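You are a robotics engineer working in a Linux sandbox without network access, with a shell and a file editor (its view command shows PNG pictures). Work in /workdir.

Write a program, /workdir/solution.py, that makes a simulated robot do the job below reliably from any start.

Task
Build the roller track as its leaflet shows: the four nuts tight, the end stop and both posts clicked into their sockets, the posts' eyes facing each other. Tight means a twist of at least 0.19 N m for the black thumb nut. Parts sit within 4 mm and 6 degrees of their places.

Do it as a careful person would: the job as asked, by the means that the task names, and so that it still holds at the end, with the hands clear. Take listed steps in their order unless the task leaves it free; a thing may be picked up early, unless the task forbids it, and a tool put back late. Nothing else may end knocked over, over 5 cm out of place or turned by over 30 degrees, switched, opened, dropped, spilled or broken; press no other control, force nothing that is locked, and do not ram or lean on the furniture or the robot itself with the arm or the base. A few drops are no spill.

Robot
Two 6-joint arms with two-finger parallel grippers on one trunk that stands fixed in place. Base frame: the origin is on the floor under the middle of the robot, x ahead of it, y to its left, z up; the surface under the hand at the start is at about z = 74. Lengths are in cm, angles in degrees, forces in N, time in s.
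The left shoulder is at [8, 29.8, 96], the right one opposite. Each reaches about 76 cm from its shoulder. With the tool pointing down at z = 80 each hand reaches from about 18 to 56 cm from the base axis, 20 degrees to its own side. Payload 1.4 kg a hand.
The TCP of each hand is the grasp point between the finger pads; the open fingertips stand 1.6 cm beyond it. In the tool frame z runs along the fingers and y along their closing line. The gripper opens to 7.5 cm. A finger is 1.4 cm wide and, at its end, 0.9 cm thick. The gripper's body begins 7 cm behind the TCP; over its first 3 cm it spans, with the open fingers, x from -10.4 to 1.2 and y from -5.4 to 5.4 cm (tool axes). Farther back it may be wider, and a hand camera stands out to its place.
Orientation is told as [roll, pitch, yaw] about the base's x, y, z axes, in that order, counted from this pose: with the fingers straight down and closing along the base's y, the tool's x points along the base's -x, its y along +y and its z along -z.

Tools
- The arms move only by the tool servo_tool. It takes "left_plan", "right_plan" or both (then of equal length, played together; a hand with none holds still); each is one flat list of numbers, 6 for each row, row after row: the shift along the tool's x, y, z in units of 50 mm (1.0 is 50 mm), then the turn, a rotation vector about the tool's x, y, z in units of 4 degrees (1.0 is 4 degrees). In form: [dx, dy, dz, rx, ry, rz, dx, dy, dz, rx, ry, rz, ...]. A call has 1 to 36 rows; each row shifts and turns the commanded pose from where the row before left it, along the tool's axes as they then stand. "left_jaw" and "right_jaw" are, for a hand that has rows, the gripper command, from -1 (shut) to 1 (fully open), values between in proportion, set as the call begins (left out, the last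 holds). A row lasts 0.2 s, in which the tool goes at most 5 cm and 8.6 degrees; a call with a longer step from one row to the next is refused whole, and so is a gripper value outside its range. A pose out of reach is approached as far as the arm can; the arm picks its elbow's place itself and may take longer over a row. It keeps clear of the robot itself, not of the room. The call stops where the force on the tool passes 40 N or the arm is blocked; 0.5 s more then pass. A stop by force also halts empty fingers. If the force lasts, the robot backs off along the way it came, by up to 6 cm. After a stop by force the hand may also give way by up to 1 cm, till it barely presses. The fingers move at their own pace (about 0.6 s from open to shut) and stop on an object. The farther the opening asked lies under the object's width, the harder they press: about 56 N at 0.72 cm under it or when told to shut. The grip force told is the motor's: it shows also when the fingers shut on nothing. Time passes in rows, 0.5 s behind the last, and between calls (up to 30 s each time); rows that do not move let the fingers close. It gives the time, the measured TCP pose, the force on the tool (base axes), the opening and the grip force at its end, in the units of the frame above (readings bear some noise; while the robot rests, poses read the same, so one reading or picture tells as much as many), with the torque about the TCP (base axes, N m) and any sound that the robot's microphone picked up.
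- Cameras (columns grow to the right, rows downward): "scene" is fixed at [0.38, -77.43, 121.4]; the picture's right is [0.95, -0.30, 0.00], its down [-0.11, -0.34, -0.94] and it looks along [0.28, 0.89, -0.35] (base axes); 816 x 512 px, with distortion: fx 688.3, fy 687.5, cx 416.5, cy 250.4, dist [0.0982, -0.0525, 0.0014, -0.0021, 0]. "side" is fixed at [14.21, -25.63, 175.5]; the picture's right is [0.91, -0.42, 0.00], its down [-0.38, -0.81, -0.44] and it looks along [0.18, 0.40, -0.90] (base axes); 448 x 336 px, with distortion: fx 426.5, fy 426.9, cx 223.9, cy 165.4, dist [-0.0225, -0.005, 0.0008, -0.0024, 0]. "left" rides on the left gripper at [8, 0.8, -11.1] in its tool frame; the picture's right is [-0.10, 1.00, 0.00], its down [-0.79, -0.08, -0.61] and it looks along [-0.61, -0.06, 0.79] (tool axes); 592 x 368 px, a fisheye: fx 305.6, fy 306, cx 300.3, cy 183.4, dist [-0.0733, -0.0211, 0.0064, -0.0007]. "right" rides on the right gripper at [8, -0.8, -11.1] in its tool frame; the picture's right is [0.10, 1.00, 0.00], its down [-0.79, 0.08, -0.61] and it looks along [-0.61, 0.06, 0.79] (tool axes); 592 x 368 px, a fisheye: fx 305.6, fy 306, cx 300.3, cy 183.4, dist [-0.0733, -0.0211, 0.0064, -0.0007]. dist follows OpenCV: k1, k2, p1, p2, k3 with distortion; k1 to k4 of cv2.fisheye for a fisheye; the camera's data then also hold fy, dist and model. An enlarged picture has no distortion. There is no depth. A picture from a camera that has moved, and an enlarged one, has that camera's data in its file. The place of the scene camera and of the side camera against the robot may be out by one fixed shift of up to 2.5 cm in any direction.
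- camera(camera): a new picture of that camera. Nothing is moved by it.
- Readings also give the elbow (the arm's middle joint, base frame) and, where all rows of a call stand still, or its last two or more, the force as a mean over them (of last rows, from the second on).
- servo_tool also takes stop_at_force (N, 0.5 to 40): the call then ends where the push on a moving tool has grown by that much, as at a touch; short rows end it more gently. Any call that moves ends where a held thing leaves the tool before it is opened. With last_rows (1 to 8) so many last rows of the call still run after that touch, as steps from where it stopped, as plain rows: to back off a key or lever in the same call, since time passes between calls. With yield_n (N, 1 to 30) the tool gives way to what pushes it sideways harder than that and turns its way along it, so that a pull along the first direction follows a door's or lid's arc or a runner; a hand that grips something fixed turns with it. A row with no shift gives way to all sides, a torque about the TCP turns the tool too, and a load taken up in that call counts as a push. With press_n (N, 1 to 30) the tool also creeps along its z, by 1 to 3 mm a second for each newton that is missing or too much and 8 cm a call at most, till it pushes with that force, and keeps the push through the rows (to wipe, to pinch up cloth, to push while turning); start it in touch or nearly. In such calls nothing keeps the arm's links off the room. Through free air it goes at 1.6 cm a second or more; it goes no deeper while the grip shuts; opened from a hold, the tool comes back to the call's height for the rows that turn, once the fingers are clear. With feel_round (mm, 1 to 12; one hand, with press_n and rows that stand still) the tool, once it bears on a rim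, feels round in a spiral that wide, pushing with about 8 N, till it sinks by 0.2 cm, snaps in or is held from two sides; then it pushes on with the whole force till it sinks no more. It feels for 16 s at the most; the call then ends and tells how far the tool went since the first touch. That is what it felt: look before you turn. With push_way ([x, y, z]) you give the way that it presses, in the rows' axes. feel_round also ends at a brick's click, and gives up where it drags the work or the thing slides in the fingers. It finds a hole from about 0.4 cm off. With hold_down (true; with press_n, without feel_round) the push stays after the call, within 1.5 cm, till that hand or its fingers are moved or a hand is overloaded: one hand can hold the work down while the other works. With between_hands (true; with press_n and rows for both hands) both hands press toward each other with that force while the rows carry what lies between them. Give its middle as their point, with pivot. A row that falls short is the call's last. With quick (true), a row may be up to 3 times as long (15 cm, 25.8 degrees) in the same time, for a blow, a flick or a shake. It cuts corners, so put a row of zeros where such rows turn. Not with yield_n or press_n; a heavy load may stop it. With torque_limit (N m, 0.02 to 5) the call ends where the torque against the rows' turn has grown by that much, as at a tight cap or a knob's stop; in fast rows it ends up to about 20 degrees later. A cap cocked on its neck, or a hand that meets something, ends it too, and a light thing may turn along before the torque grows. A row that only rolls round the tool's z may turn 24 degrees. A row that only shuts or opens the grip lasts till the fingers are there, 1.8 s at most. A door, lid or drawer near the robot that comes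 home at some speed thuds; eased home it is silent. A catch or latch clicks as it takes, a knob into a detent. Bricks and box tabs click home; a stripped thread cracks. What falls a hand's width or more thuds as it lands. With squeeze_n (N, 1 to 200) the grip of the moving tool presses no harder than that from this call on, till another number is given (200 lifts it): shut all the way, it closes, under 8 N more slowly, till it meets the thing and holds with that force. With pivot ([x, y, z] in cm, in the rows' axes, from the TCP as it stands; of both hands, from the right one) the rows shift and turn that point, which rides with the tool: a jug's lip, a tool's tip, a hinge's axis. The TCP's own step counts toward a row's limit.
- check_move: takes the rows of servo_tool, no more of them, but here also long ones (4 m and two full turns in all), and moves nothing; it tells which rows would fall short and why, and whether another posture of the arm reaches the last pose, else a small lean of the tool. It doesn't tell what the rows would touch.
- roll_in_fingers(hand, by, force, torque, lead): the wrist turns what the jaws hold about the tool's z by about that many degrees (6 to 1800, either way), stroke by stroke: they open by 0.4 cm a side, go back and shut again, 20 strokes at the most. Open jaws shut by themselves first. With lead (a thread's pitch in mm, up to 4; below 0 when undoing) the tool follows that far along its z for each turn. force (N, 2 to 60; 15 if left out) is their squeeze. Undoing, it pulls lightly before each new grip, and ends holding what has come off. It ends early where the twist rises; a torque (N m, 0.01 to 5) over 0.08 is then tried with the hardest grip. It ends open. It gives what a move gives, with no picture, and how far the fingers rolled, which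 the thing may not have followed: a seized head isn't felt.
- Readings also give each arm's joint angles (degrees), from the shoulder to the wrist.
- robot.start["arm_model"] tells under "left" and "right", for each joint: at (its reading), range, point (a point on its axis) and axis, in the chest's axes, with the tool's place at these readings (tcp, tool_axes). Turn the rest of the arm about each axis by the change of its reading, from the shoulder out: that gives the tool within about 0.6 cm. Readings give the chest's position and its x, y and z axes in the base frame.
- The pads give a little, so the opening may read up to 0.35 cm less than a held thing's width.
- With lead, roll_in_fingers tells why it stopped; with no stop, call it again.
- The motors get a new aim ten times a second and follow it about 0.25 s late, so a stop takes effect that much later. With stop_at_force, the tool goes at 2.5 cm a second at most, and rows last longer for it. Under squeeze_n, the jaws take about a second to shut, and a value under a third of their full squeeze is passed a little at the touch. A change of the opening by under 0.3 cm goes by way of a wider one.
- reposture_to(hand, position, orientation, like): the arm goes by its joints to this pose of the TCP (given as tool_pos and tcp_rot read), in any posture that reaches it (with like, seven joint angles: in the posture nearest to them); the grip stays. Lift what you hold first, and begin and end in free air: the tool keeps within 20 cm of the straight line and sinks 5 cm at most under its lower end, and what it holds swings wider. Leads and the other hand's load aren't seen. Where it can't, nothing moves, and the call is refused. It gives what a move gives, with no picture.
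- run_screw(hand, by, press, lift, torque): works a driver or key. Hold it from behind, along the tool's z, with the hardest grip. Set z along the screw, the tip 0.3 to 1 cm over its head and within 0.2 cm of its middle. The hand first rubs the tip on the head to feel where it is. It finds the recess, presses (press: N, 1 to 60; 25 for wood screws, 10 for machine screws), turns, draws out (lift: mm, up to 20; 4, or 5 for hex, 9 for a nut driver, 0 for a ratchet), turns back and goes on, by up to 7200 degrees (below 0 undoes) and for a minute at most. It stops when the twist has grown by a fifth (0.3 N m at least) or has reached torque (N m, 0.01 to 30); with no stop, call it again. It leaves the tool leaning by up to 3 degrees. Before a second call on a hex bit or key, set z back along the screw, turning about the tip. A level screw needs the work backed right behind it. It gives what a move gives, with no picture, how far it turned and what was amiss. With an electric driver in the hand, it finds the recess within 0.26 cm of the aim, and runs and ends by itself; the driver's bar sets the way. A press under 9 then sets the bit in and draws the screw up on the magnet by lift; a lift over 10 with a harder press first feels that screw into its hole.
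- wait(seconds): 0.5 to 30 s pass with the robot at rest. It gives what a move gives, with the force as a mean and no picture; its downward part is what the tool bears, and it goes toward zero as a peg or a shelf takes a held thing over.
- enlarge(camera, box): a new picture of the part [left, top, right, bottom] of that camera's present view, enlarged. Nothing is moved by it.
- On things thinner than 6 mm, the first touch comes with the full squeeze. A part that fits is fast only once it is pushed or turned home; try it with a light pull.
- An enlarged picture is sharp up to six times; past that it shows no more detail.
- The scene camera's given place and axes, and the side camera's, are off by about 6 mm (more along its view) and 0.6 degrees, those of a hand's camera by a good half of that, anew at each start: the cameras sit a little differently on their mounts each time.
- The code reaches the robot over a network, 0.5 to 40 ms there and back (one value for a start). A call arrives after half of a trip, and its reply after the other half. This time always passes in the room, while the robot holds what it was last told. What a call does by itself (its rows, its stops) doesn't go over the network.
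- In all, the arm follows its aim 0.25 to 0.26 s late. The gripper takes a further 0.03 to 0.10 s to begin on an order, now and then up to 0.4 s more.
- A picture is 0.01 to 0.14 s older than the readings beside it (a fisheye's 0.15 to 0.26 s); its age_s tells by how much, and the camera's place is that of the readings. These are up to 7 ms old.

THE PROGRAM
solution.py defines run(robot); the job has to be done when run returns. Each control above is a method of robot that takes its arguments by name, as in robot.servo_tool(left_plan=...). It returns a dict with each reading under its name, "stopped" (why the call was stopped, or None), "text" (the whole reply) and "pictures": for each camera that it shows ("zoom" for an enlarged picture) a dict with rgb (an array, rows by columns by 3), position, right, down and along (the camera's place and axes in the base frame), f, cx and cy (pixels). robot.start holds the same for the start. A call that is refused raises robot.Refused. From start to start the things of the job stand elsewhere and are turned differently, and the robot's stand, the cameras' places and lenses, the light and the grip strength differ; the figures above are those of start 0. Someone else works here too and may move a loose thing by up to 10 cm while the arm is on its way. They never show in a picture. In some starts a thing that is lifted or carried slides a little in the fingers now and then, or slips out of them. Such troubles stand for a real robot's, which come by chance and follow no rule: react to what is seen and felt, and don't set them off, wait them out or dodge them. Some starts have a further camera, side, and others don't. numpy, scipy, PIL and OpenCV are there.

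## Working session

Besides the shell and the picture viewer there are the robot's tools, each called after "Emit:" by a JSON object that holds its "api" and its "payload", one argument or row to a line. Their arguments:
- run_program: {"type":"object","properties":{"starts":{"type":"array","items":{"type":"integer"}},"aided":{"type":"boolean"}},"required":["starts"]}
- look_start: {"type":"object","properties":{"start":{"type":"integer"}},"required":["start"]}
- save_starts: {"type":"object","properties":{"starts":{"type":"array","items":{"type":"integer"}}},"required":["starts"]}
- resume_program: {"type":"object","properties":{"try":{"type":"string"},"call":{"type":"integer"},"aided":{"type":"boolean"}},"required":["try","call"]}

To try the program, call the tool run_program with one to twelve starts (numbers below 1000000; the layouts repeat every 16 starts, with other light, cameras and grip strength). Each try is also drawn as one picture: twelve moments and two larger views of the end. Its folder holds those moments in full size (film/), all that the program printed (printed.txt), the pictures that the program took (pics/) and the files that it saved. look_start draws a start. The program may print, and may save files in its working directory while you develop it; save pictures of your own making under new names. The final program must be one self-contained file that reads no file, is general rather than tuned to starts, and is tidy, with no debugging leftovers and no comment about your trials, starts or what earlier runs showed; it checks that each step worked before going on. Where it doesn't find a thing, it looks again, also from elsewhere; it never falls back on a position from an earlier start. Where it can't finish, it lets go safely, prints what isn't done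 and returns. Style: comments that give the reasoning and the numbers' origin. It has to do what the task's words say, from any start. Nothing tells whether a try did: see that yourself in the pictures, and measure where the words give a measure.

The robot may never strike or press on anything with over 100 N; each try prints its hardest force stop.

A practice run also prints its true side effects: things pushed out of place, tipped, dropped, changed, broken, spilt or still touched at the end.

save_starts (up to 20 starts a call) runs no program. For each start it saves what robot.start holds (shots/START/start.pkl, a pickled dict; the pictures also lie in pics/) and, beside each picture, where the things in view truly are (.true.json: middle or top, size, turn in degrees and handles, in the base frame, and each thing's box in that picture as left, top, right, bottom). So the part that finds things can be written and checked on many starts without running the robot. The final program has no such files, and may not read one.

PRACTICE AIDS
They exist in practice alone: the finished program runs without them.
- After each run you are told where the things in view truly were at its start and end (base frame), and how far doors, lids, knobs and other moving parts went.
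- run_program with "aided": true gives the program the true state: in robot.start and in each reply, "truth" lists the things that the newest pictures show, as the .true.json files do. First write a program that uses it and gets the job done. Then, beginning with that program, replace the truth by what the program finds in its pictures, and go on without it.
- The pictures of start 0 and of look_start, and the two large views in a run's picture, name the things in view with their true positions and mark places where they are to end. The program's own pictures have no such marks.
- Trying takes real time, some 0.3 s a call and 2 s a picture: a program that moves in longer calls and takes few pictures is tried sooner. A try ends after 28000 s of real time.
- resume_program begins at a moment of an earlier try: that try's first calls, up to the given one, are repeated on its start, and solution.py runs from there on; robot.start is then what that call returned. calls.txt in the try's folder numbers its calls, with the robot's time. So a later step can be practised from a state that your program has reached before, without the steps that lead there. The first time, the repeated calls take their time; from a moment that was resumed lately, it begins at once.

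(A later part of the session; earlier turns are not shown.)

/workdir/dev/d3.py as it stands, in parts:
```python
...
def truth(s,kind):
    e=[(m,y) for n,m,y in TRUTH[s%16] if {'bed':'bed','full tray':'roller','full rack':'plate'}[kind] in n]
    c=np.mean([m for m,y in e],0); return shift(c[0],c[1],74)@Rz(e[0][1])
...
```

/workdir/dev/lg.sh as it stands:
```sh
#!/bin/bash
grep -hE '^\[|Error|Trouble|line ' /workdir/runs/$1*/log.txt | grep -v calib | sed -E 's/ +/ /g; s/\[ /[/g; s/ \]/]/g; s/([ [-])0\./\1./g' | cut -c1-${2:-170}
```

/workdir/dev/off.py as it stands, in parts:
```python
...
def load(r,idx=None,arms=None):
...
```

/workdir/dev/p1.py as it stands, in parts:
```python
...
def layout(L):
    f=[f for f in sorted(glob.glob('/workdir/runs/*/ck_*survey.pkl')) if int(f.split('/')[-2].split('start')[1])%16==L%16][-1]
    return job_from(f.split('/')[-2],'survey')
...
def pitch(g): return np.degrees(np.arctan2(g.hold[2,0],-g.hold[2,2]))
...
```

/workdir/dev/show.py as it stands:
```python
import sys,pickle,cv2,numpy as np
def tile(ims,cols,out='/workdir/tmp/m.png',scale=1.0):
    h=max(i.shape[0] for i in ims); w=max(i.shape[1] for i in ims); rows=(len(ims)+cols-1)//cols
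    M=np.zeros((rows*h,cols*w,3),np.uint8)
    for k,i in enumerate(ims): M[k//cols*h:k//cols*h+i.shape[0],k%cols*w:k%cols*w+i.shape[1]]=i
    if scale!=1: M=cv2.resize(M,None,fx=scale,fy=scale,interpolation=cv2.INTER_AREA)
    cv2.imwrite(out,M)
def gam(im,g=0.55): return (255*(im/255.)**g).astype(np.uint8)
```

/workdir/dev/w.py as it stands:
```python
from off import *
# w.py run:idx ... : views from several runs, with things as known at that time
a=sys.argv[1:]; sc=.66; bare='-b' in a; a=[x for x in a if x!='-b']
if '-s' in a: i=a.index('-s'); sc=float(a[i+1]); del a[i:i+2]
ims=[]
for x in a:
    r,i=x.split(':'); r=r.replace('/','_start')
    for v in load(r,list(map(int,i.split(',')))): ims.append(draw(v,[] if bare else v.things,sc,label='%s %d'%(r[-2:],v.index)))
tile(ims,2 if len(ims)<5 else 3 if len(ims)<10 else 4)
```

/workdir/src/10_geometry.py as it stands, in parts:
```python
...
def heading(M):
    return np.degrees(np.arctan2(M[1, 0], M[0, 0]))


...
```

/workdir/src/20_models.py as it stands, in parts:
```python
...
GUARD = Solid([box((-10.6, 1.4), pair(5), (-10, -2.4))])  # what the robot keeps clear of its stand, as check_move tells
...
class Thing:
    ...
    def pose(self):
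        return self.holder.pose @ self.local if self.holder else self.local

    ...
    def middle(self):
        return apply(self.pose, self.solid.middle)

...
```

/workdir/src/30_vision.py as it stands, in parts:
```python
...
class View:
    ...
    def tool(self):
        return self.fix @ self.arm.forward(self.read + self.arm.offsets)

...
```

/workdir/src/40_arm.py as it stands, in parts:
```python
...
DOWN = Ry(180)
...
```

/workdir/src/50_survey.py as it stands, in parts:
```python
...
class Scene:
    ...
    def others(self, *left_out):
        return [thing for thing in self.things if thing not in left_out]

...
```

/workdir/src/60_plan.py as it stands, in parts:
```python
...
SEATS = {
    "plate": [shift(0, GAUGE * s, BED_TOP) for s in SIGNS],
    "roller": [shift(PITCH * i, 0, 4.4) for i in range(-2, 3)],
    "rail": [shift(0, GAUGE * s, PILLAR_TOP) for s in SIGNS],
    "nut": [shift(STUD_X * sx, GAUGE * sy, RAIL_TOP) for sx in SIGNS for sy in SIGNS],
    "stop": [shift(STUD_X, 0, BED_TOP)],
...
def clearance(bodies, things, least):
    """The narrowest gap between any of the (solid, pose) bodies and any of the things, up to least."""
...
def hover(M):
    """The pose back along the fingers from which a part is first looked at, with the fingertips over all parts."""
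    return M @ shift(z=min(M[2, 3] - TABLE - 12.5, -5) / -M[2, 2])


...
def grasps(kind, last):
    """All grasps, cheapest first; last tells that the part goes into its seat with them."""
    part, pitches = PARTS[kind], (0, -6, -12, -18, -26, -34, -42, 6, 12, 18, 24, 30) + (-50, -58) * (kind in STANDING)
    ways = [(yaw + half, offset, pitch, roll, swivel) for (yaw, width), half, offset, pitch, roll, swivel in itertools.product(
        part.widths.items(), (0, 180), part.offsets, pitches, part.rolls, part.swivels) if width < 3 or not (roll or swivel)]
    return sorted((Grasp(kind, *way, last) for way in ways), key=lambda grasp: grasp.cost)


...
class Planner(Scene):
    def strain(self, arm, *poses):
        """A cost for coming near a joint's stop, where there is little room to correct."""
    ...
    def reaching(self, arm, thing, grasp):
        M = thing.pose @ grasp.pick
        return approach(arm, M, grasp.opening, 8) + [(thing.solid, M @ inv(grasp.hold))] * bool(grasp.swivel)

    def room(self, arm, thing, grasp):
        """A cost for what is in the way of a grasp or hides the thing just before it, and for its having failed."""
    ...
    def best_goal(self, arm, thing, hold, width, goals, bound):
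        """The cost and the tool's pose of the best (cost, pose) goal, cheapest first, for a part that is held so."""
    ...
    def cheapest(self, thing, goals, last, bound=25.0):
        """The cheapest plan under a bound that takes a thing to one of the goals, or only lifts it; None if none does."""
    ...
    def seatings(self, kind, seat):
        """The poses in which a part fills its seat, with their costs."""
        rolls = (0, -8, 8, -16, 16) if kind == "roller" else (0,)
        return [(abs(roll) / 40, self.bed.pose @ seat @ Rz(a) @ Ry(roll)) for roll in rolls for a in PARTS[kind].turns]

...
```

View /workdir/tmp/m.png

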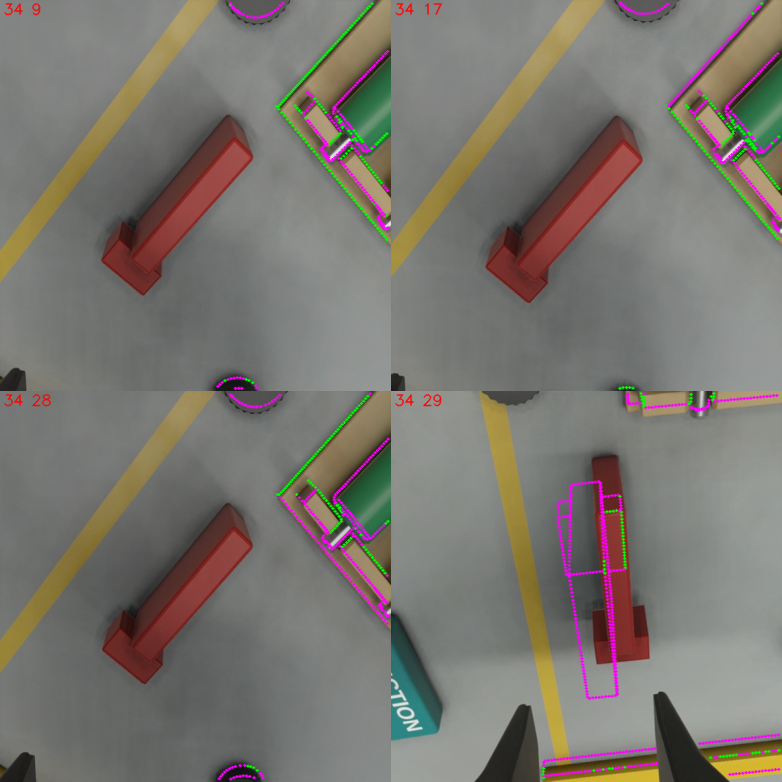

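```bash
cd /workdir; for s in 47 32 39 38 44; do echo == $s; dev/lg.sh 031_start$s 150 | grep -E 'DROP|lie|UPRIGHT|PLAN|TROUBLE|Error'; done; dev/lg.sh 031_start35 200 | awk -F'[][ ]' '$2>64 && $2<345' | grep -v miss | head -40
```

```text
== 47
[23.6 v2] DROP nut [47.45 -.8 77.4] 54.63
[46.2 v6] lie [(88, 0, True), (102, 25, True), (195, 90, False), (186, 77, True), (97, 0, False), (114, 25, False)]
[46.2 v6] PLAN nut right .23 [47.45 -.91 75.2] lean 46 20 [42.64 -3.25] 24.00
[69.5 v9] TROUBLE the nut slipped out of the fingers
[88.4 v13] lie [(282, 0, True), (260, 1, True), (115, 90, True), (120, 80, True), (374, 0, False), (353, 1, False)]
[88.4 v13] PLAN nut right 2.65 [46.4 -3.18 74.8] lean 46 31 [44.34 -3.59] 77.00
[158.3 v22] lie [(95, 0, True), (97, 8, True), (216, 90, True), (209, 88, True), (98, 0, False), (105, 8, False)]
[158.3 v22] PLAN nut left .04 [44.31 -3.1 75.22] lean 46 20 [42.64 -5.75] 24.00
[222.7 v30] lie [(309, 0, True), (288, 9, True), (110, 90, True), (123, 83, True), (213, 0, False), (223, 10, False)]
[222.7 v30] UPRIGHT
[251.5 v33] DROP nut [43.44 -6.11 80.79] 64.12
[275.1 v37] lie [(305, 0, True), (264, 8, True), (127, 90, True), (137, 82, False), (421, 0, False), (381, 5, False)]
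[275.1 v37] PLAN nut left 2.59 [41.44 -12.4 74.77] lean 46 31 [42.84 -8.41] 77.00
[355.7 v45] lie [(90, 0, True), (103, 11, True), (314, 90, False), (285, 90, False), (108, 0, False), (100, 4, False)]
[355.7 v45] PLAN nut right 1.41 [42.36 -8.58 75.22] lean 46 20 [43.86 -7.25] 24.00
[411.9 v53] lie [(311, 0, True), (286, 9, True), (108, 90, True), (126, 81, True), (214, 0, False), (214, 13, False)]
[411.9 v53] UPRIGHT
[443.4 v56] DROP nut [42.89 -8.21 77.57] 54.41
[474.6 v61] lie [(72, 0, True), (97, 29, True), (217, 90, True), (219, 90, False), (74, 0, False), (77, 16, False)]
[474.6 v61] PLAN nut right 2.73 [43.35 1.51 75.38] lean 46 20 [42.64 -3.25] 24.00
[535.6 v69] lie [(294, 0, True), (283, 8, True), (86, 90, False), (118, 74, True), (202, 0, False), (206, 10, False)]
[535.6 v69] UPRIGHT
== 32
[32.3 v2] DROP nut [52.48 12.5 79.48] 70.40
[54.8 v6] lie [(86, 0, True), (97, 13, True), (258, 90, False), (242, 88, False), (91, 0, False), (100, 8, False)]
[54.8 v6] TROUBLE the nut cannot be brought to its seat from where it seems to be
[90.3 v10] lie [(86, 0, True), (100, 13, True), (215, 90, False), (202, 88, False), (100, 0, False), (103, 6, False)]
[90.3 v10] TROUBLE the nut cannot be brought to its seat from where it seems to be
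[125.2 v14] lie [(82, 0, True), (98, 13, True), (211, 90, False), (201, 88, False), (91, 0, False), (99, 7, False)]
[125.2 v14] TROUBLE the nut cannot be brought to its seat from where it seems to be
[160.3 v18] lie [(91, 0, True), (97, 12, True), (259, 90, False), (245, 88, False), (99, 0, False), (99, 6, False)]
[160.3 v18] TROUBLE the nut cannot be brought to its seat from where it seems to be
[194.4 v22] lie [(86, 0, True), (95, 11, True), (166, 90, False), (170, 86, True), (103, 0, False), (107, 8, False)]
[194.4 v22] PLAN nut left 8.78 [51.93 13.25 75.3] lean 7 0 [47.35 36.89] 90.00
[268.1 v31] lie [(92, 0, True), (102, 8, True), (308, 90, False), (282, 90, False), (100, 0, False), (101, 9, False)]
[268.1 v31] PLAN nut left 5.13 [46.85 37.81 75.28] lean 0 0 [45.85 36.61] 90.00
[331.1 v39] lie [(78, 0, True), (109, 13, True), (261, 90, False), (249, 89, False), (95, 0, False), (90, 14, False)]
[331.1 v39] PLAN nut left 1.13 [45.36 36.02 75.24] lean 46 20 [45.36 36.25] 24.00
[391.9 v47] lie [(321, 0, True), (275, 9, True), (101, 90, False), (103, 74, True), (223, 0, False), (225, 11, False)]
[391.9 v47] UPRIGHT
[420.4 v50] DROP nut [46.28 15.03 82.21] 49.49
[443.2 v54] lie [(277, 0, True), (254, 1, True), (118, 90, False), (112, 85, False), (348, 0, False), (332, 0, False)]
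[443.2 v54] PLAN nut left 9.77 [52.52 15.42 74.84] lean 20 20 [45.5 33.] .00
[525.7 v62] lie [(309, 0, True), (257, 9, True), (128, 90, False), (96, 87, True), (405, 0, False), (365, 2, False)]
[525.7 v62] PLAN sender left 1.27 [45.78 5.57 78.24] lean 6 6 [38. -6.] .00
[586.3 v67] PLAN nut left 4.01 [45.19 32.83 74.81] lean 46 31 [42.5 21.82] 77.00
[666.7 v75] lie [(90, 0, True), (101, 7, True), (254, 90, True), (235, 90, True), (113, 0, False), (107, 5, False)]
[666.7 v75] PLAN nut left 2.67 [42.66 22.23 75.21] lean 46 20 [45.5 14.72] 24.00
[687.5 v77] TROUBLE the hand does not get down to the nut
[690.7 v77] PLAN nut left 2.59 [42.88 22.47 75.14] lean 21 46 [45.25 15.14] 24.00
[707.2 v79] TROUBLE the hand does not get down to the nut
[710.4 v79] PLAN nut left 5.59 [42.93 22.48 74.98] lean 46 20 [45.5 14.72] 24.00
== 39
[29.2 v2] DROP nut [47.7 -17.16 81.26] 69.44
[52.3 v6] lie [(319, 0, True), (289, 10, True), (105, 90, True), (167, 82, False), (237, 0, False), (229, 11, False)]
[52.3 v6] UPRIGHT
[83.9 v9] DROP nut [46.45 -16.55 77.8] 18.85
[105.9 v13] lie [(293, 0, True), (268, 9, True), (125, 90, True), (166, 82, False), (421, 0, False), (380, 0, False)]
[105.9 v13] PLAN stop left 2.22 [37.14 -7.41 77.41] lean 6 6 [47. 6.] .00
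[174.4 v18] PLAN nut right 2.47 [50.27 -16.64 74.74] lean 46 31 [38.34 -11.09] 77.00
[243.8 v27] lie [(116, 0, True), (106, 10, True), (300, 90, True), (245, 88, True), (132, 0, False), (115, 10, False)]
[243.8 v27] PLAN nut right .29 [38.22 -10.82 75.21] lean 20 46 [45.5 -16.78] 24.00
[299.8 v35] lie [(319, 0, True), (285, 8, True), (143, 90, True), (152, 87, True), (233, 0, False), (225, 9, False)]
[299.8 v35] UPRIGHT
[329.4 v38] DROP nut [44.01 -4.84 82.26] 70.60
[353.5 v42] lie [(318, 0, True), (284, 9, True), (150, 90, False), (161, 83, True), (426, 0, False), (392, 0, False)]
[353.5 v42] PLAN nut right 2.27 [43.67 -7.9 74.8] lean 36 42 [38.91 -10.16] 78.00
[427.0 v50] lie [(102, 0, True), (109, 10, True), (226, 90, True), (221, 88, True), (134, 0, False), (119, 2, False)]
[427.0 v50] PLAN nut right 1.09 [39.12 -10.97 75.21] lean 20 46 [43.86 -6.25] 24.00
[487.7 v58] lie [(315, 0, True), (306, 9, True), (130, 90, False), (137, 82, True), (219, 0, False), (239, 10, False)]
[487.7 v58] UPRIGHT
== 38
[31.1 v2] DROP reflector [41.6 -19.83 79.73] 39.88
[52.1 v5] PLAN stop right 1.52 [48.33 -13.96 77.42] lean 0 0 [45.5 -7.5] .00
[90.8 v10] PLAN sender right 1.64 [40.5 -13.97 78.17] lean 0 0 [36.5 -9.] .00
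[126.5 v15] PLAN reflector right 9.36 [37.61 -19.8 75.13] lean 24 24 [45.46 -13.54] 89.00
[180.6 v22] PLAN reflector right 6.10 [42.33 -16.57 75.11] lean 43 48 [41. -18.] .00
[242.4 v29] UPRIGHT
[242.4 v29] PLAN reflector right 2.92 [40.82 -17.77 78.04] [. .2 7.9] tilt 34 lean 34 34 0 15 
[261.7 v31] TROUBLE the reflector is not rightly between the fingers, which shut to 2.2 cm 
[283.4 v34] PLAN reflector right 1.63 [40.87 -17.83 78.38] [. .2 7.9] tilt 0 lean 0 0 0 0 [36.5 -1.5]
[318.4 v39] PLAN reflector left .18 [36.27 -1.66 78.65] [. .2 7.9] tilt 6 lean 6 6 0 0 
== 44
[26.8 v2] DROP sender [49.73 -20.26 79.08] 27.75
[45.7 v5] PLAN sender left 6.11 [46.01 -18.46 75.08] lean 33 58 [28.86 29.76] .00
[114.2 v12] UPRIGHT
[114.2 v12] PLAN sender left .02 [28.59 29.16 78.22] [. .2 7.9] tilt 0 lean 0 0 0 0 
[64.2 v6] lie [(283, 0, True), (261, 10, True), (108, 90, False), (86, 81, False), (404, 0, False), (357, 1, False)]
[64.2 v6] SOUGHT nut [41.58 -5.12 74.78] .07
[64.2 v6] CHECK sought cpu 20
[64.2 v6] PLAN nut left .15 [41.58 -5.12 74.78] lean 36 42 [51.5 -2.32] 78.00
[95.0 v7] locate nut [-.67 .2 .58 .17 -.21 -.] .82 254
[98.2 v8] locate nut [-.03 .34 -.16 .14 .01 -.] .85 345
[103.8 v8] down [.16 -.05 -.09 -.28 1.52 -.35] [-2.5 2.8 5.]
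[105.7 v8] shut .02 41.30 [.17 -.12 -.07 -.04 1.65 -.16]
[105.7 v8] TROUBLE the nut is not rightly between the fingers, which shut to .0 cm
[105.7 v8] CHECK trouble cpu 38
[122.1 v10] nut [(0.65, array([41.2, -6.5, 75.4])), (0.64, array([41.2, -6.4, 74.])), (0.19, array([42. , -5.9, 75.9]))]
[133.8 v12] lie [(289, 0, True), (243, 8, True), (142, 90, True), (121, 70, True), (408, 0, False), (354, 5, False)]
[133.8 v12] SOUGHT nut [41.24 -6.35 74.77] .07
[133.8 v12] CHECK sought cpu 49
[133.8 v12] PLAN nut left .95 [41.24 -6.35 74.77] lean 36 42 [51.5 -2.32] 78.00
[167.0 v13] locate nut [-.55 .28 .61 .12 -.03 .] .81 254
[169.9 v14] locate nut [-.04 .37 -.14 .13 -.02 -.] .86 341
[171.4 v15] locate nut [.03 -.02 -.04 .1 -.03 -.] .87 335
[179.7 v15] down [.18 -.06 -.15 -.11 .81 .22] [2.7 2.8 4.9]
[181.6 v15] shut 2.19 52.80 [.28 -.09 -.1 -.06 .82 .43]
[183.2 v16] grip [.18 -.08 .12 .05 .16 -.02] [.89 294.] or [.18 -.08 .13 .06 .27 -.] [.91 296.]
[190.9 v17] grip [-.06 .03 -.04 -.02 -.08 -.01] [.27 300.] or [.33 -.06 .11 .06 .1 .01] [.8 295.]
[196.8 v17] set [-.02 .32 .01 -.22 -.05 .22] [-2.5 1.3 3.4]
[213.7 v19] nut [(0.32, array([51. , -2.8, 74.])), (0.23, array([51.1, -2.5, 75.4])), (0.21, array([51.7, -2.2, 74.]))]
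[220.8 v20] close [.3 .32]
[223.1 v21] close [.23 .25]
[225.5 v22] close [.25 .26]
[235.9 v24] nut [(0.17, array([50.5, -8.3, 75.2])), (0.15, array([51.2, -2.1, 75.8])), (0.14, array([63.4, 24.7, 74.]))]
[264.5 v26] nut [(0.17, array([50.5, -8.3, 75.2])), (0.17, array([48.4, 55.9, 75.4])), (0.15, array([51.2, -2.1, 75.8]))]
[287.1 v27] close [.14 .15]
[297.9 v29] nut [(0.21, array([19.3, 18.2, 74.])), (0.18, array([19.4, 17.9, 75.4])), (0.17, array([22.9, 19.8, 75.2]))]
[324.4 v30] close [.11 .05]
[326.7 v31] close [.1 .03]
[329.3 v32] close [.05 .2]
[337.6 v33] close [.22 .18]
[344.3 v35] lie [(84, 0, True), (93, 21, True), (200, 90, False), (179, 90, False), (92, 0, False), (103, 14, False)]
[344.3 v35] SOUGHT nut [51.05 -2.51 75.16] 89.96
[344.3 v35] CHECK sought cpu 138
[344.3 v35] PLAN nut right .09 [51.05 -2.51 75.16] lean 46 20 [43.75 3.14] 24.00
```

```bash
cd /workdir; cat dev/p1.py dev/pall.sh; ls runs | grep -E '_start(8|24|40|56)$'; python3 - <<'E'
import pickle,numpy as np
np.set_printoptions(suppress=True,precision=1)
T=pickle.load(open('tmp/truth.pkl','rb'))
for n,m,y in T[8]: print(n,np.array(m),round(y))
E
```

```text
from off import *
def layout(L):
    f=[f for f in sorted(glob.glob('/workdir/runs/*/ck_*survey.pkl')) if int(f.split('/')[-2].split('start')[1])%16==L%16][-1]
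    return job_from(f.split('/')[-2],'survey')
SKIPK=os.environ.get('SK','').split()
def pitch(g): return np.degrees(np.arctan2(g.hold[2,0],-g.hold[2,2]))
def sim(job,show=None):
  o=''
  for kind in PARTS:
    if kind in SKIPK:
        for t,s in zip([t for t in job.things if t.kind==kind],SEATS[kind]): t.local,t.holder=s,job.bed
        continue
    o+=' '+kind[:3].upper()
    for seat in SEATS[kind]:
      relays=0; job.stuck=[]
      for i in range(8):
        ts=sorted([t for t in job.things if t.kind==kind and t.holder is not job.bed],key=lambda t:norm(t.middle-job.arms[0].base))
        t0=time.time()
        try: p=job.next_move(ts,seat,relays)
        except Trouble: o+=' NONE'+str(ts[0].middle[:2].round()); show and show(job,None,kind); break
        show and show(job,p,kind)
        g=p.grasp; o+=' '+('' if p.thing.kind==kind and len(ts)<2 or p.seat is not None else p.thing.kind[:3]+':')+'%s%.1f'%(p.arm.side[0],p.cost)+('{%.0fs}'%(time.time()-t0) if time.time()-t0>12 else '')
        if not g: o+='RAKE(%.0f l%.0f a%.0f)'%(p.hook[0,3],tilt(p.hook),heading(inv(p.thing.pose)@p.goal)); p.thing.local=p.goal; continue
        H=g.hold; o+='(o%.0f p%.0f r%d s%d)'%(abs(H[0,3]),pitch(g),g.roll,g.swivel) if p.cost>3.6 or abs(g.roll)>8 else ''
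        if p.seat is not None:
            p.thing.local,p.thing.holder=p.seat,job.bed
            if kind=='nut':
                a,P=job.stroke(p.thing,p.arm); o+='/%s%d'%(a.side[0],len(P)) if len(P)<24 else ''
            break
        relays+=p.thing.kind==kind; p.thing.local,p.thing.holder=p.goal,None; o+='>[%.0f,%.0f]'%tuple(p.goal[:2,3])
  return o
if __name__=='__main__':
 for L in map(int,sys.argv[1:]):
  t0=time.time(); o=sim(layout(L)); print(L,'%.0fs'%(time.time()-t0),o,flush=True)
cd /workdir/dev; (python3 p1.py 32 33 34 35 36 37 38 39 > ../tmp/a.txt 2>&1 &  python3 p1.py 40 41 42 43 44 45 46 47 > ../tmp/b.txt 2>&1; wait); cat ../tmp/a.txt ../tmp/b.txt
002_start8
003_start8
004_start8
005_start8
021_start40
026_start40
028_start56
031_start40
black thumb nut [ 34.5 -11.3  74.7] 138
black thumb nut [39.9 -1.7 74.7] -27
black thumb nut [ 49.  -17.6  74.7] -68
black thumb nut [53.3 26.2 74.7] 145
guide rail [46.3  0.7 74.6] -89
guide rail [53.7 -0.8 74.6] -92
light sender [33.9 -6.2 78.2] -126
notched side plate [42.3 25.9 77.1] -93
notched side plate [47.5 25.6 77.1] -93
reflector post [33.6  8.1 78.2] 8
track bed [29.9 24.7 77.9] -88
track roller [21.9 -8.1 76. ] -93
track roller [22.1 -4.5 76. ] -93
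track roller [22.3 -0.9 76. ] -93
track roller [22.5  2.7 76. ] -93
track roller [22.7  6.3 76. ] -93
```

```bash
cd /workdir; dev/lg.sh 028_start56 170 | grep -E 'PLAN|TROUBLE|Error|CHECK' | head -40; dev/lg.sh 028_start55 170 | grep -E 'PLAN|TROUBLE|Error' | head -20
```

```text
[132.0 v17] CHECK survey cpu 64
[132.0 v17] PLAN plate left .00 [42.64 25.66 77.1] [. . 3.9] tilt 0 0 0 
[179.1 v29] CHECK plate0 cpu 77
[179.1 v29] PLAN plate left .00 [48.17 25.38 76.99] [. . 3.9] tilt 0 0 0 
[230.7 v41] CHECK plate1 cpu 89
[230.7 v41] PLAN reflector left 1.09 [33.86 7.74 78.24] [. .2 7.9] tilt 0 0 0 [41. 4.5]
[271.7 v46] PLAN roller left 3.76 [22.89 6.07 76.] [. 1. .7] tilt 12 0 0 
[456.5 v105] TROUBLE the roller does not go in 
[456.5 v105] CHECK trouble cpu 199
[675.5 v161] TROUBLE the roller does not go in 
[675.5 v161] CHECK trouble cpu 330
[874.2 v215] TROUBLE the roller does not go in 
[874.2 v215] CHECK trouble cpu 456
[1080.2 v269] TROUBLE the roller does not go in 
[1080.2 v269] CHECK trouble cpu 580
[1270.3 v325] TROUBLE the roller does not go in 
[1270.3 v325] CHECK trouble cpu 709
[131.1 v17] PLAN plate left .00 [45.12 18.32 77.1] [. . 3.9] tilt 0 0 0 
[175.1 v29] PLAN plate left .00 [50.4 18.37 76.93] [. . 3.9] tilt 0 0 0 
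[224.2 v41] PLAN roller left 3.31 [26.71 -2.09 76.] [. 1. .7] tilt 6 -5 0 
[273.1 v53] PLAN roller left 3.26 [26.47 -16.98 76.44] [-. -1. .7] tilt 0 5 0 
[303.9 v55] TROUBLE the roller is not rightly between the fingers, which shut to .0 cm 
[320.5 v57] PLAN roller left 4.25 [26.3 -6.32 76.7] [-. -1. .7] tilt 0 -10 0 
[385.4 v69] PLAN roller left 3.76 [26.26 -9.79 76.58] [-. -1. .7] tilt 0 0 0 
[442.9 v81] TROUBLE the roller cannot be brought to its seat from where it seems to be 
[487.7 v83] TROUBLE the roller cannot be brought to its seat from where it seems to be 
[524.5 v85] TROUBLE the roller cannot be brought to its seat from where it seems to be 
[561.4 v87] TROUBLE the roller cannot be brought to its seat from where it seems to be 
[598.2 v89] TROUBLE the roller cannot be brought to its seat from where it seems to be 
```

```bash
cd /workdir/dev; cat > q1.py <<'E'
from p1 import *
for L in map(int,sys.argv[1:]):
    job=layout(L)
    for t,s in zip([t for t in job.things if t.kind=='plate'],SEATS['plate']): t.local,t.holder=s,job.bed
    print(L,'bed',job.bed.middle,heading(job.bed.pose))
    rs=[t for t in job.things if t.kind=='roller']
    for t in rs:
        o=''
        p=job.cheapest(t,None,True)
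        o+=' lift %s'%(p and '%s %.1f p%.0f r%d o%.1f'%(p.arm.side,p.cost,pitch(p.grasp),p.grasp.roll,abs(p.grasp.hold[1,3])))
        for seat in SEATS['roller']:
            p=job.cheapest(t,job.seatings('roller',seat),True); o+=' | %s'%(p and '%s%.1f p%.0f r%d'%(p.arm.side[0],p.cost,pitch(p.grasp),p.grasp.roll))
        print(t.middle,o,flush=True)
E
(python3 q1.py 40 > ../tmp/a.txt 2>&1 & python3 q1.py 39 > ../tmp/b.txt 2>&1; wait); cat ../tmp/a.txt ../tmp/b.txt; cd ..; dev/lg.sh 026_start40 170 | grep -E 'PLAN rol|TROUBLE|Error' | head -20;  dev/lg.sh 021_start40 170 | grep -E 'PLAN rol|TROUBLE|Error' | head
```

```text
40 bed [30.19 24.53 77.9 ] -88.05588199700358
[22.03 -8.31 76.  ]  lift left 5.5 p6 r-5 o1.0 | None | l6.1 p6 r-5 | l6.1 p6 r-5 | l6.1 p6 r-5 | None
[22.25 -4.71 76.  ]  lift left 5.2 p6 r0 o0.0 | None | l5.8 p6 r0 | l5.8 p6 r0 | l5.8 p6 r0 | None
[22.46 -1.12 76.  ]  lift left 5.5 p6 r0 o0.0 | None | l6.2 p6 r0 | l6.2 p6 r0 | l6.2 p6 r0 | None
[22.67  2.47 76.  ]  lift left 6.1 p6 r0 o1.8 | None | l6.6 p6 r0 | l6.6 p6 r0 | l6.6 p6 r0 | None
[22.89  6.07 76.  ]  lift left 5.2 p6 r0 o0.0 | None | l5.8 p6 r0 | l5.8 p6 r0 | l5.8 p6 r0 | None
39 bed [32.07 18.47 77.9 ] -85.09266034294726
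[ 26.25 -16.49  76.  ]  lift right 1.5 p-0 r0 o0.0 | l5.8 p-0 r0 | l3.6 p-0 r0 | l3.6 p-0 r0 | l3.6 p-0 r0 | l5.8 p-0 r0
[ 26.37 -12.89  76.  ]  lift left 3.4 p-0 r0 o1.8 | l5.5 p-0 r0 | l3.4 p-0 r0 | l3.4 p-0 r0 | l3.4 p-0 r0 | l5.5 p-0 r0
[26.48 -9.29 76.  ]  lift left 3.7 p-0 r-5 o1.8 | l5.8 p-0 r-5 | l3.7 p-0 r-5 | l3.7 p-0 r-5 | l3.7 p-0 r-5 | l5.8 p-0 r-5
[26.6  -5.69 76.  ]  lift left 5.0 p-0 r0 o0.0 | l9.6 p-0 r-10 | l5.8 p6 r0 | l5.8 p6 r0 | l5.8 p6 r0 | l9.6 p-0 r-10
[26.71 -2.09 76.  ]  lift left 2.4 p-0 r-5 o0.0 | None | l3.8 p6 r-5 | l3.8 p6 r-5 | l3.8 p6 r-5 | r9.3 p-0 r10
[289.9 v43] TROUBLE the rail slipped out of the fingers 
[705.0 v84] TROUBLE the nut does not go in 
```

```bash
cd /workdir/dev; cat > q2.py <<'E'
from p1 import *
job=layout(40)
for t,s in zip([t for t in job.things if t.kind=='plate'],SEATS['plate']): t.local,t.holder=s,job.bed
rs=[t for t in job.things if t.kind=='roller']
for t in rs[-1:]+rs[1:2]:
 for g in grasps('roller',True):
  if g.roll or abs(pitch(g))>20: continue
  for arm in job.arms:
    M=t.pose@g.pick; st=job.strain(arm,M,hover(M))
    if st==np.inf: continue
    B=job.reaching(arm,t,g)
    gaps={}
    for o in job.others(t):
        c=clearance(B,[o],2)
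        if c<1: gaps[o.kind]=round(min(c,gaps.get(o.kind,9)),2)
    print(t.middle[:2],arm.side[0],'yaw %.0f'%heading(M@DOWN),'key',g.key,'strain %.1f room %.1f'%(st,job.room(arm,t,g)),gaps,'guard %.1f'%clearance([(GUARD,M)],[job.stand],3),'seat0 %.1f'%job.best_goal(arm,t,g.hold,g.width,job.seatings('roller',SEATS['roller'][0]),25)[0])
E
python3 q2.py | sort -k1,2 -s | awk 'NR<=70' | cut -c1-190
```

```text
[22.25 -4.71] l yaw 177 key (0, 0, 90) strain 0.5 room inf {'tray': 0.47, 'stand': -3.97, 'roller': 0.31} guard -4.4 seat0 inf
[22.25 -4.71] r yaw 177 key (0, 0, 90) strain 0.5 room inf {'tray': 0.47, 'stand': -3.97, 'roller': 0.31} guard -4.4 seat0 inf
[22.25 -4.71] l yaw -3 key (0, 0, 270) strain 0.0 room inf {'tray': 0.47, 'stand': -0.13, 'roller': 0.31, 'sender': 0.65} guard 3.0 seat0 inf
[22.25 -4.71] r yaw -3 key (0, 0, 270) strain 0.0 room inf {'tray': 0.47, 'stand': -0.13, 'roller': 0.31, 'sender': 0.65} guard 3.0 seat0 inf
[22.25 -4.71] l yaw 177 key (1, 0, 90) strain 0.3 room inf {'tray': -0.06, 'stand': -4.37, 'roller': 0.31} guard -4.4 seat0 inf
[22.25 -4.71] r yaw 177 key (1, 0, 90) strain 0.3 room inf {'tray': -0.06, 'stand': -4.37, 'roller': 0.31} guard -4.4 seat0 inf
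[22.25 -4.71] l yaw 177 key (-1, 0, 90) strain 0.6 room inf {'tray': 0.65, 'stand': -3.42, 'roller': 0.31} guard -4.0 seat0 1.4
[22.25 -4.71] r yaw 177 key (-1, 0, 90) strain 0.7 room inf {'tray': 0.65, 'stand': -3.42, 'roller': 0.31} guard -4.0 seat0 inf
[22.25 -4.71] l yaw -3 key (1, 0, 270) strain 0.0 room inf {'tray': -0.06, 'stand': -0.13, 'roller': 0.31, 'sender': 0.26} guard 3.0 seat0 inf
[22.25 -4.71] r yaw -3 key (1, 0, 270) strain 0.0 room inf {'tray': -0.06, 'stand': -0.13, 'roller': 0.31, 'sender': 0.26} guard 3.0 seat0 inf
[22.25 -4.71] l yaw -3 key (-1, 0, 270) strain 0.0 room inf {'tray': 0.65, 'stand': -0.13, 'roller': 0.31} guard 3.0 seat0 1.4
[22.25 -4.71] r yaw -3 key (-1, 0, 270) strain 0.0 room inf {'tray': 0.65, 'stand': -0.13, 'roller': 0.31} guard 3.0 seat0 inf
[22.25 -4.71] l yaw 177 key (1.8, 0, 90) strain 0.2 room inf {'tray': -0.45, 'stand': -4.37, 'roller': 0.31} guard -4.4 seat0 inf
[22.25 -4.71] r yaw 177 key (1.8, 0, 90) strain 0.1 room inf {'tray': -0.45, 'stand': -4.37, 'roller': 0.31} guard -4.4 seat0 inf
[22.25 -4.71] l yaw 177 key (-1.8, 0, 90) strain 0.8 room inf {'tray': 0.65, 'stand': -2.97, 'roller': 0.31} guard -3.2 seat0 2.2
[22.25 -4.71] r yaw 177 key (-1.8, 0, 90) strain 0.8 room inf {'tray': 0.65, 'stand': -2.97, 'roller': 0.31} guard -3.2 seat0 inf
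[22.25 -4.71] l yaw -3 key (1.8, 0, 270) strain 0.0 room inf {'tray': -0.45, 'stand': -0.13, 'roller': 0.31, 'sender': -0.0} guard 3.0 seat0 inf
[22.25 -4.71] r yaw -3 key (1.8, 0, 270) strain 0.0 room inf {'tray': -0.45, 'stand': -0.13, 'roller': 0.31, 'sender': -0.0} guard 3.0 seat0 inf
[22.25 -4.71] l yaw -3 key (-1.8, 0, 270) strain 0.0 room inf {'tray': 0.65, 'stand': -0.13, 'roller': 0.31} guard 2.3 seat0 2.2
[22.25 -4.71] r yaw -3 key (-1.8, 0, 270) strain 0.0 room inf {'tray': 0.65, 'stand': -0.13, 'roller': 0.31} guard 2.3 seat0 inf
[22.25 -4.71] l yaw 177 key (0, -6, 90) strain 0.9 room inf {'tray': 0.59, 'stand': -3.05, 'roller': 0.31} guard -4.4 seat0 inf
[22.25 -4.71] r yaw 177 key (0, -6, 90) strain 1.0 room inf {'tray': 0.59, 'stand': -3.05, 'roller': 0.31} guard -4.4 seat0 inf
[22.25 -4.71] l yaw 177 key (0, 6, 90) strain 0.2 room inf {'tray': 0.31, 'stand': -4.43, 'roller': 0.3} guard -4.3 seat0 inf
[22.25 -4.71] r yaw 177 key (0, 6, 90) strain 0.2 room inf {'tray': 0.31, 'stand': -4.43, 'roller': 0.3} guard -4.3 seat0 inf
[22.25 -4.71] l yaw -3 key (0, -6, 270) strain 0.0 room inf {'tray': 0.59, 'stand': -1.13, 'roller': 0.31} guard 3.0 seat0 inf
[22.25 -4.71] r yaw -3 key (0, -6, 270) strain 0.0 room inf {'tray': 0.59, 'stand': -1.13, 'roller': 0.31} guard 3.0 seat0 inf
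[22.25 -4.71] l yaw -3 key (0, 6, 270) strain 0.0 room 5.0 {'tray': 0.31, 'stand': 0.76, 'roller': 0.3, 'sender': -0.01} guard 3.0 seat0 inf
[22.25 -4.71] r yaw -3 key (0, 6, 270) strain 0.0 room 5.0 {'tray': 0.31, 'stand': 0.76, 'roller': 0.3, 'sender': -0.01} guard 3.0 seat0 inf
[22.25 -4.71] l yaw 177 key (1, -6, 90) strain 0.8 room inf {'tray': 0.08, 'stand': -3.72, 'roller': 0.31} guard -4.4 seat0 inf
[22.25 -4.71] r yaw 177 key (1, -6, 90) strain 0.8 room inf {'tray': 0.08, 'stand': -3.72, 'roller': 0.31} guard -4.4 seat0 inf
[22.25 -4.71] l yaw 177 key (1, 6, 90) strain 0.1 room inf {'tray': -0.24, 'stand': -4.43, 'roller': 0.31} guard -4.3 seat0 inf
[22.25 -4.71] r yaw 177 key (1, 6, 90) strain 0.0 room inf {'tray': -0.24, 'stand': -4.43, 'roller': 0.31} guard -4.3 seat0 inf
[22.25 -4.71] l yaw 177 key (-1, -6, 90) strain 1.1 room inf {'tray': 0.59, 'stand': -2.62, 'roller': 0.31} guard -3.6 seat0 0.3
[22.25 -4.71] l yaw 177 key (-1, 6, 90) strain 0.4 room inf {'tray': 0.59, 'stand': -4.43, 'roller': 0.3} guard -4.3 seat0 inf
[22.25 -4.71] r yaw 177 key (-1, 6, 90) strain 0.4 room inf {'tray': 0.59, 'stand': -4.43, 'roller': 0.3} guard -4.3 seat0 inf
[22.25 -4.71] l yaw -3 key (1, -6, 270) strain 0.0 room inf {'tray': 0.08, 'stand': -1.13, 'roller': 0.31, 'sender': 0.94} guard 3.0 seat0 inf
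[22.25 -4.71] r yaw -3 key (1, -6, 270) strain 0.0 room inf {'tray': 0.08, 'stand': -1.13, 'roller': 0.31, 'sender': 0.94} guard 3.0 seat0 inf
[22.25 -4.71] l yaw -3 key (1, 6, 270) strain 0.0 room inf {'tray': -0.24, 'stand': 0.76, 'roller': 0.31, 'sender': -0.25} guard 3.0 seat0 inf
[22.25 -4.71] r yaw -3 key (1, 6, 270) strain 0.0 room inf {'tray': -0.24, 'stand': 0.76, 'roller': 0.31, 'sender': -0.25} guard 3.0 seat0 inf
[22.25 -4.71] l yaw -3 key (-1, -6, 270) strain 0.0 room inf {'tray': 0.59, 'stand': -1.13, 'roller': 0.31} guard 2.0 seat0 0.3
[22.25 -4.71] r yaw -3 key (-1, -6, 270) strain 0.0 room inf {'tray': 0.59, 'stand': -1.13, 'roller': 0.31} guard 2.0 seat0 inf
[22.25 -4.71] l yaw -3 key (-1, 6, 270) strain 0.0 room 5.0 {'tray': 0.59, 'stand': 0.76, 'roller': 0.3, 'sender': 0.42} guard 3.0 seat0 inf
[22.25 -4.71] r yaw -3 key (-1, 6, 270) strain 0.0 room 5.0 {'tray': 0.59, 'stand': 0.76, 'roller': 0.3, 'sender': 0.42} guard 3.0 seat0 inf
[22.25 -4.71] l yaw 177 key (1.8, -6, 90) strain 0.7 room inf {'tray': -0.45, 'stand': -4.09, 'roller': 0.31} guard -4.4 seat0 inf
[22.25 -4.71] r yaw 177 key (1.8, -6, 90) strain 0.7 room inf {'tray': -0.45, 'stand': -4.09, 'roller': 0.31} guard -4.4 seat0 inf
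[22.25 -4.71] l yaw 177 key (1.8, 6, 90) strain 0.0 room inf {'tray': -0.45, 'stand': -4.43, 'roller': 0.31} guard -4.3 seat0 inf
[22.25 -4.71] r yaw 177 key (1.8, 6, 90) strain 0.0 room inf {'tray': -0.45, 'stand': -4.43, 'roller': 0.31} guard -4.3 seat0 inf
[22.25 -4.71] l yaw 177 key (-1.8, -6, 90) strain 1.2 room inf {'tray': 0.59, 'stand': -2.19, 'roller': 0.31} guard -2.8 seat0 2.5
[22.25 -4.71] l yaw 177 key (-1.8, 6, 90) strain 0.5 room inf {'tray': 0.59, 'stand': -3.65, 'roller': 0.3} guard -3.9 seat0 inf
[22.25 -4.71] r yaw 177 key (-1.8, 6, 90) strain 0.5 room inf {'tray': 0.59, 'stand': -3.65, 'roller': 0.3} guard -3.9 seat0 inf
[22.25 -4.71] l yaw -3 key (1.8, -6, 270) strain 0.0 room inf {'tray': -0.45, 'stand': -1.13, 'roller': 0.31, 'sender': 0.52} guard 3.0 seat0 inf
[22.25 -4.71] r yaw -3 key (1.8, -6, 270) strain 0.0 room inf {'tray': -0.45, 'stand': -1.13, 'roller': 0.31, 'sender': 0.52} guard 3.0 seat0 inf
[22.25 -4.71] l yaw -3 key (1.8, 6, 270) strain 0.0 room inf {'tray': -0.45, 'stand': 0.71, 'roller': 0.31, 'sender': -0.45} guard 3.0 seat0 inf
[22.25 -4.71] r yaw -3 key (1.8, 6, 270) strain 0.0 room inf {'tray': -0.45, 'stand': 0.71, 'roller': 0.31, 'sender': -0.45} guard 3.0 seat0 inf
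[22.25 -4.71] l yaw -3 key (-1.8, -6, 270) strain 0.0 room inf {'tray': 0.59, 'stand': -1.13, 'roller': 0.31} guard 1.2 seat0 2.5
[22.25 -4.71] r yaw -3 key (-1.8, -6, 270) strain 0.0 room inf {'tray': 0.59, 'stand': -1.13, 'roller': 0.31} guard 1.2 seat0 inf
[22.25 -4.71] l yaw -3 key (-1.8, 6, 270) strain 0.0 room 5.0 {'tray': 0.59, 'stand': 0.76, 'roller': 0.3} guard 2.3 seat0 inf
[22.25 -4.71] r yaw -3 key (-1.8, 6, 270) strain 0.0 room 5.0 {'tray': 0.59, 'stand': 0.76, 'roller': 0.3} guard 2.3 seat0 inf
[22.25 -4.71] l yaw 177 key (0, 12, 90) strain 0.0 room inf {'tray': 0.02, 'stand': -3.79, 'roller': 0.29} guard -4.4 seat0 inf
[22.25 -4.71] r yaw 177 key (0, 12, 90) strain 0.0 room inf {'tray': 0.02, 'stand': -3.79, 'roller': 0.29} guard -4.4 seat0 inf
[22.25 -4.71] l yaw -3 key (0, -12, 270) strain 0.0 room inf {'tray': 0.54, 'stand': -2.24, 'roller': 0.31} guard 1.8 seat0 1.7
[22.25 -4.71] r yaw -3 key (0, -12, 270) strain 0.0 room inf {'tray': 0.54, 'stand': -2.24, 'roller': 0.31} guard 1.8 seat0 inf
[22.25 -4.71] l yaw -3 key (0, 12, 270) strain 0.0 room inf {'tray': 0.02, 'roller': 0.29, 'sender': -0.42} guard 3.0 seat0 inf
[22.25 -4.71] r yaw -3 key (0, 12, 270) strain 0.0 room inf {'tray': 0.02, 'roller': 0.29, 'sender': -0.42} guard 3.0 seat0 inf
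[22.25 -4.71] l yaw 177 key (1, 12, 90) strain 0.0 room inf {'tray': -0.44, 'stand': -3.99, 'roller': 0.3} guard -4.4 seat0 inf
[22.25 -4.71] r yaw 177 key (1, 12, 90) strain 0.0 room inf {'tray': -0.44, 'stand': -3.99, 'roller': 0.3} guard -4.4 seat0 inf
[22.25 -4.71] l yaw 177 key (-1, 12, 90) strain 0.2 room inf {'tray': 0.47, 'stand': -3.59, 'roller': 0.29} guard -4.4 seat0 inf
[22.25 -4.71] r yaw 177 key (-1, 12, 90) strain 0.1 room inf {'tray': 0.47, 'stand': -3.59, 'roller': 0.29} guard -4.4 seat0 inf
[22.25 -4.71] l yaw -3 key (1, -12, 270) strain 0.0 room inf {'tray': 0.24, 'stand': -2.24, 'roller': 0.31} guard 3.0 seat0 inf
[22.25 -4.71] r yaw -3 key (1, -12, 270) strain 0.0 room inf {'tray': 0.24, 'stand': -2.24, 'roller': 0.31} guard 3.0 seat0 inf
```

```bash
cd /workdir; dev/lg.sh 028_start56 170 | awk -F'[][ ]' '$2>270 && $2<305'; cd dev; cat > q3.py <<'E'
from off import *
for v in load('028_start56',[47,48,49]): print(v.index,v.pose[:3,3],v.tool[:3,3],v.tool[:3,2],v.tool[:3,0])
E
python3 q3.py; python3 w.py 028/56:47,48,49 -b; python3 - <<'E'
import cv2,numpy as np
m=cv2.imread('/workdir/tmp/m.png'); import glob
f=sorted(glob.glob('/workdir/runs/028_start56/film/*.png'))[0]; a=cv2.imread(f); a=cv2.resize(a,(m.shape[1],int(a.shape[0]*m.shape[1]/a.shape[1])))
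cv2.imwrite('/workdir/tmp/m.png',np.vstack([m,a]))
E
```

```text
[271.7 v46] locate reflector [-. .03 .3 .3 .92 -.46] .79 290
[271.7 v46] PLAN roller left 3.76 [22.89 6.07 76.] [. 1. .7] tilt 12 0 0 
[285.1 v46] miss [.12 .25 -.16 .1 -. .03]
[285.1 v47] locate tray [-.34 -.09 .11 -.08 .8 .21] .67 954
[285.1 v47] locate roller [.01 . . -. -. .01] .61 215
[289.5 v48] locate tray [-.18 -.11 -.03 -.1 -.2 -.16] .65 821
[289.5 v48] locate roller [. . . -. -. -.07] .53 202
[295.4 v48] down [-.01 -.03 . .1 -.02 .01] [.8 -.1 -.9]
[297.3 v48] shut 1.85 55.20 [-.01 -.02 .02 .26 -.18 .03]
[298.8 v49] grip [-. -.02 -.03 .03 -.16 -.2] [.45 228.] or [.01 -.02 -.04 .06 -.37 -.23] [.45 229.]
[304.2 v49] miss [-.58 -.21 -.35 .96 .29 .39]
[304.2 v50] locate bed [-.16 .05 -.09 .1 .05 -.21] .77 664
[304.2 v51] watch [-.05 -.07 -.07 . .27 .05] .70 1398
[304.2 v51] grip [-.09 .02 .06 .01 -1.11 -.17] [.48 199. .34 89.] or [-.09 .02 .06 .02 -1.15 -.21] [.48 198. .34 90.]
47 [18.34  7.23 99.1 ] [23.9   5.98 86.57] [-0.21  0.01 -0.98] [-0.98  0.06  0.21]
48 [17.06  7.27 91.92] [22.63  5.9  79.41] [-0.21 -0.   -0.98] [-0.98  0.05  0.21]
49 [16.43  7.02 91.61] [21.99  5.64 79.09] [-0.21 -0.   -0.98] [-0.98  0.06  0.21]
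```

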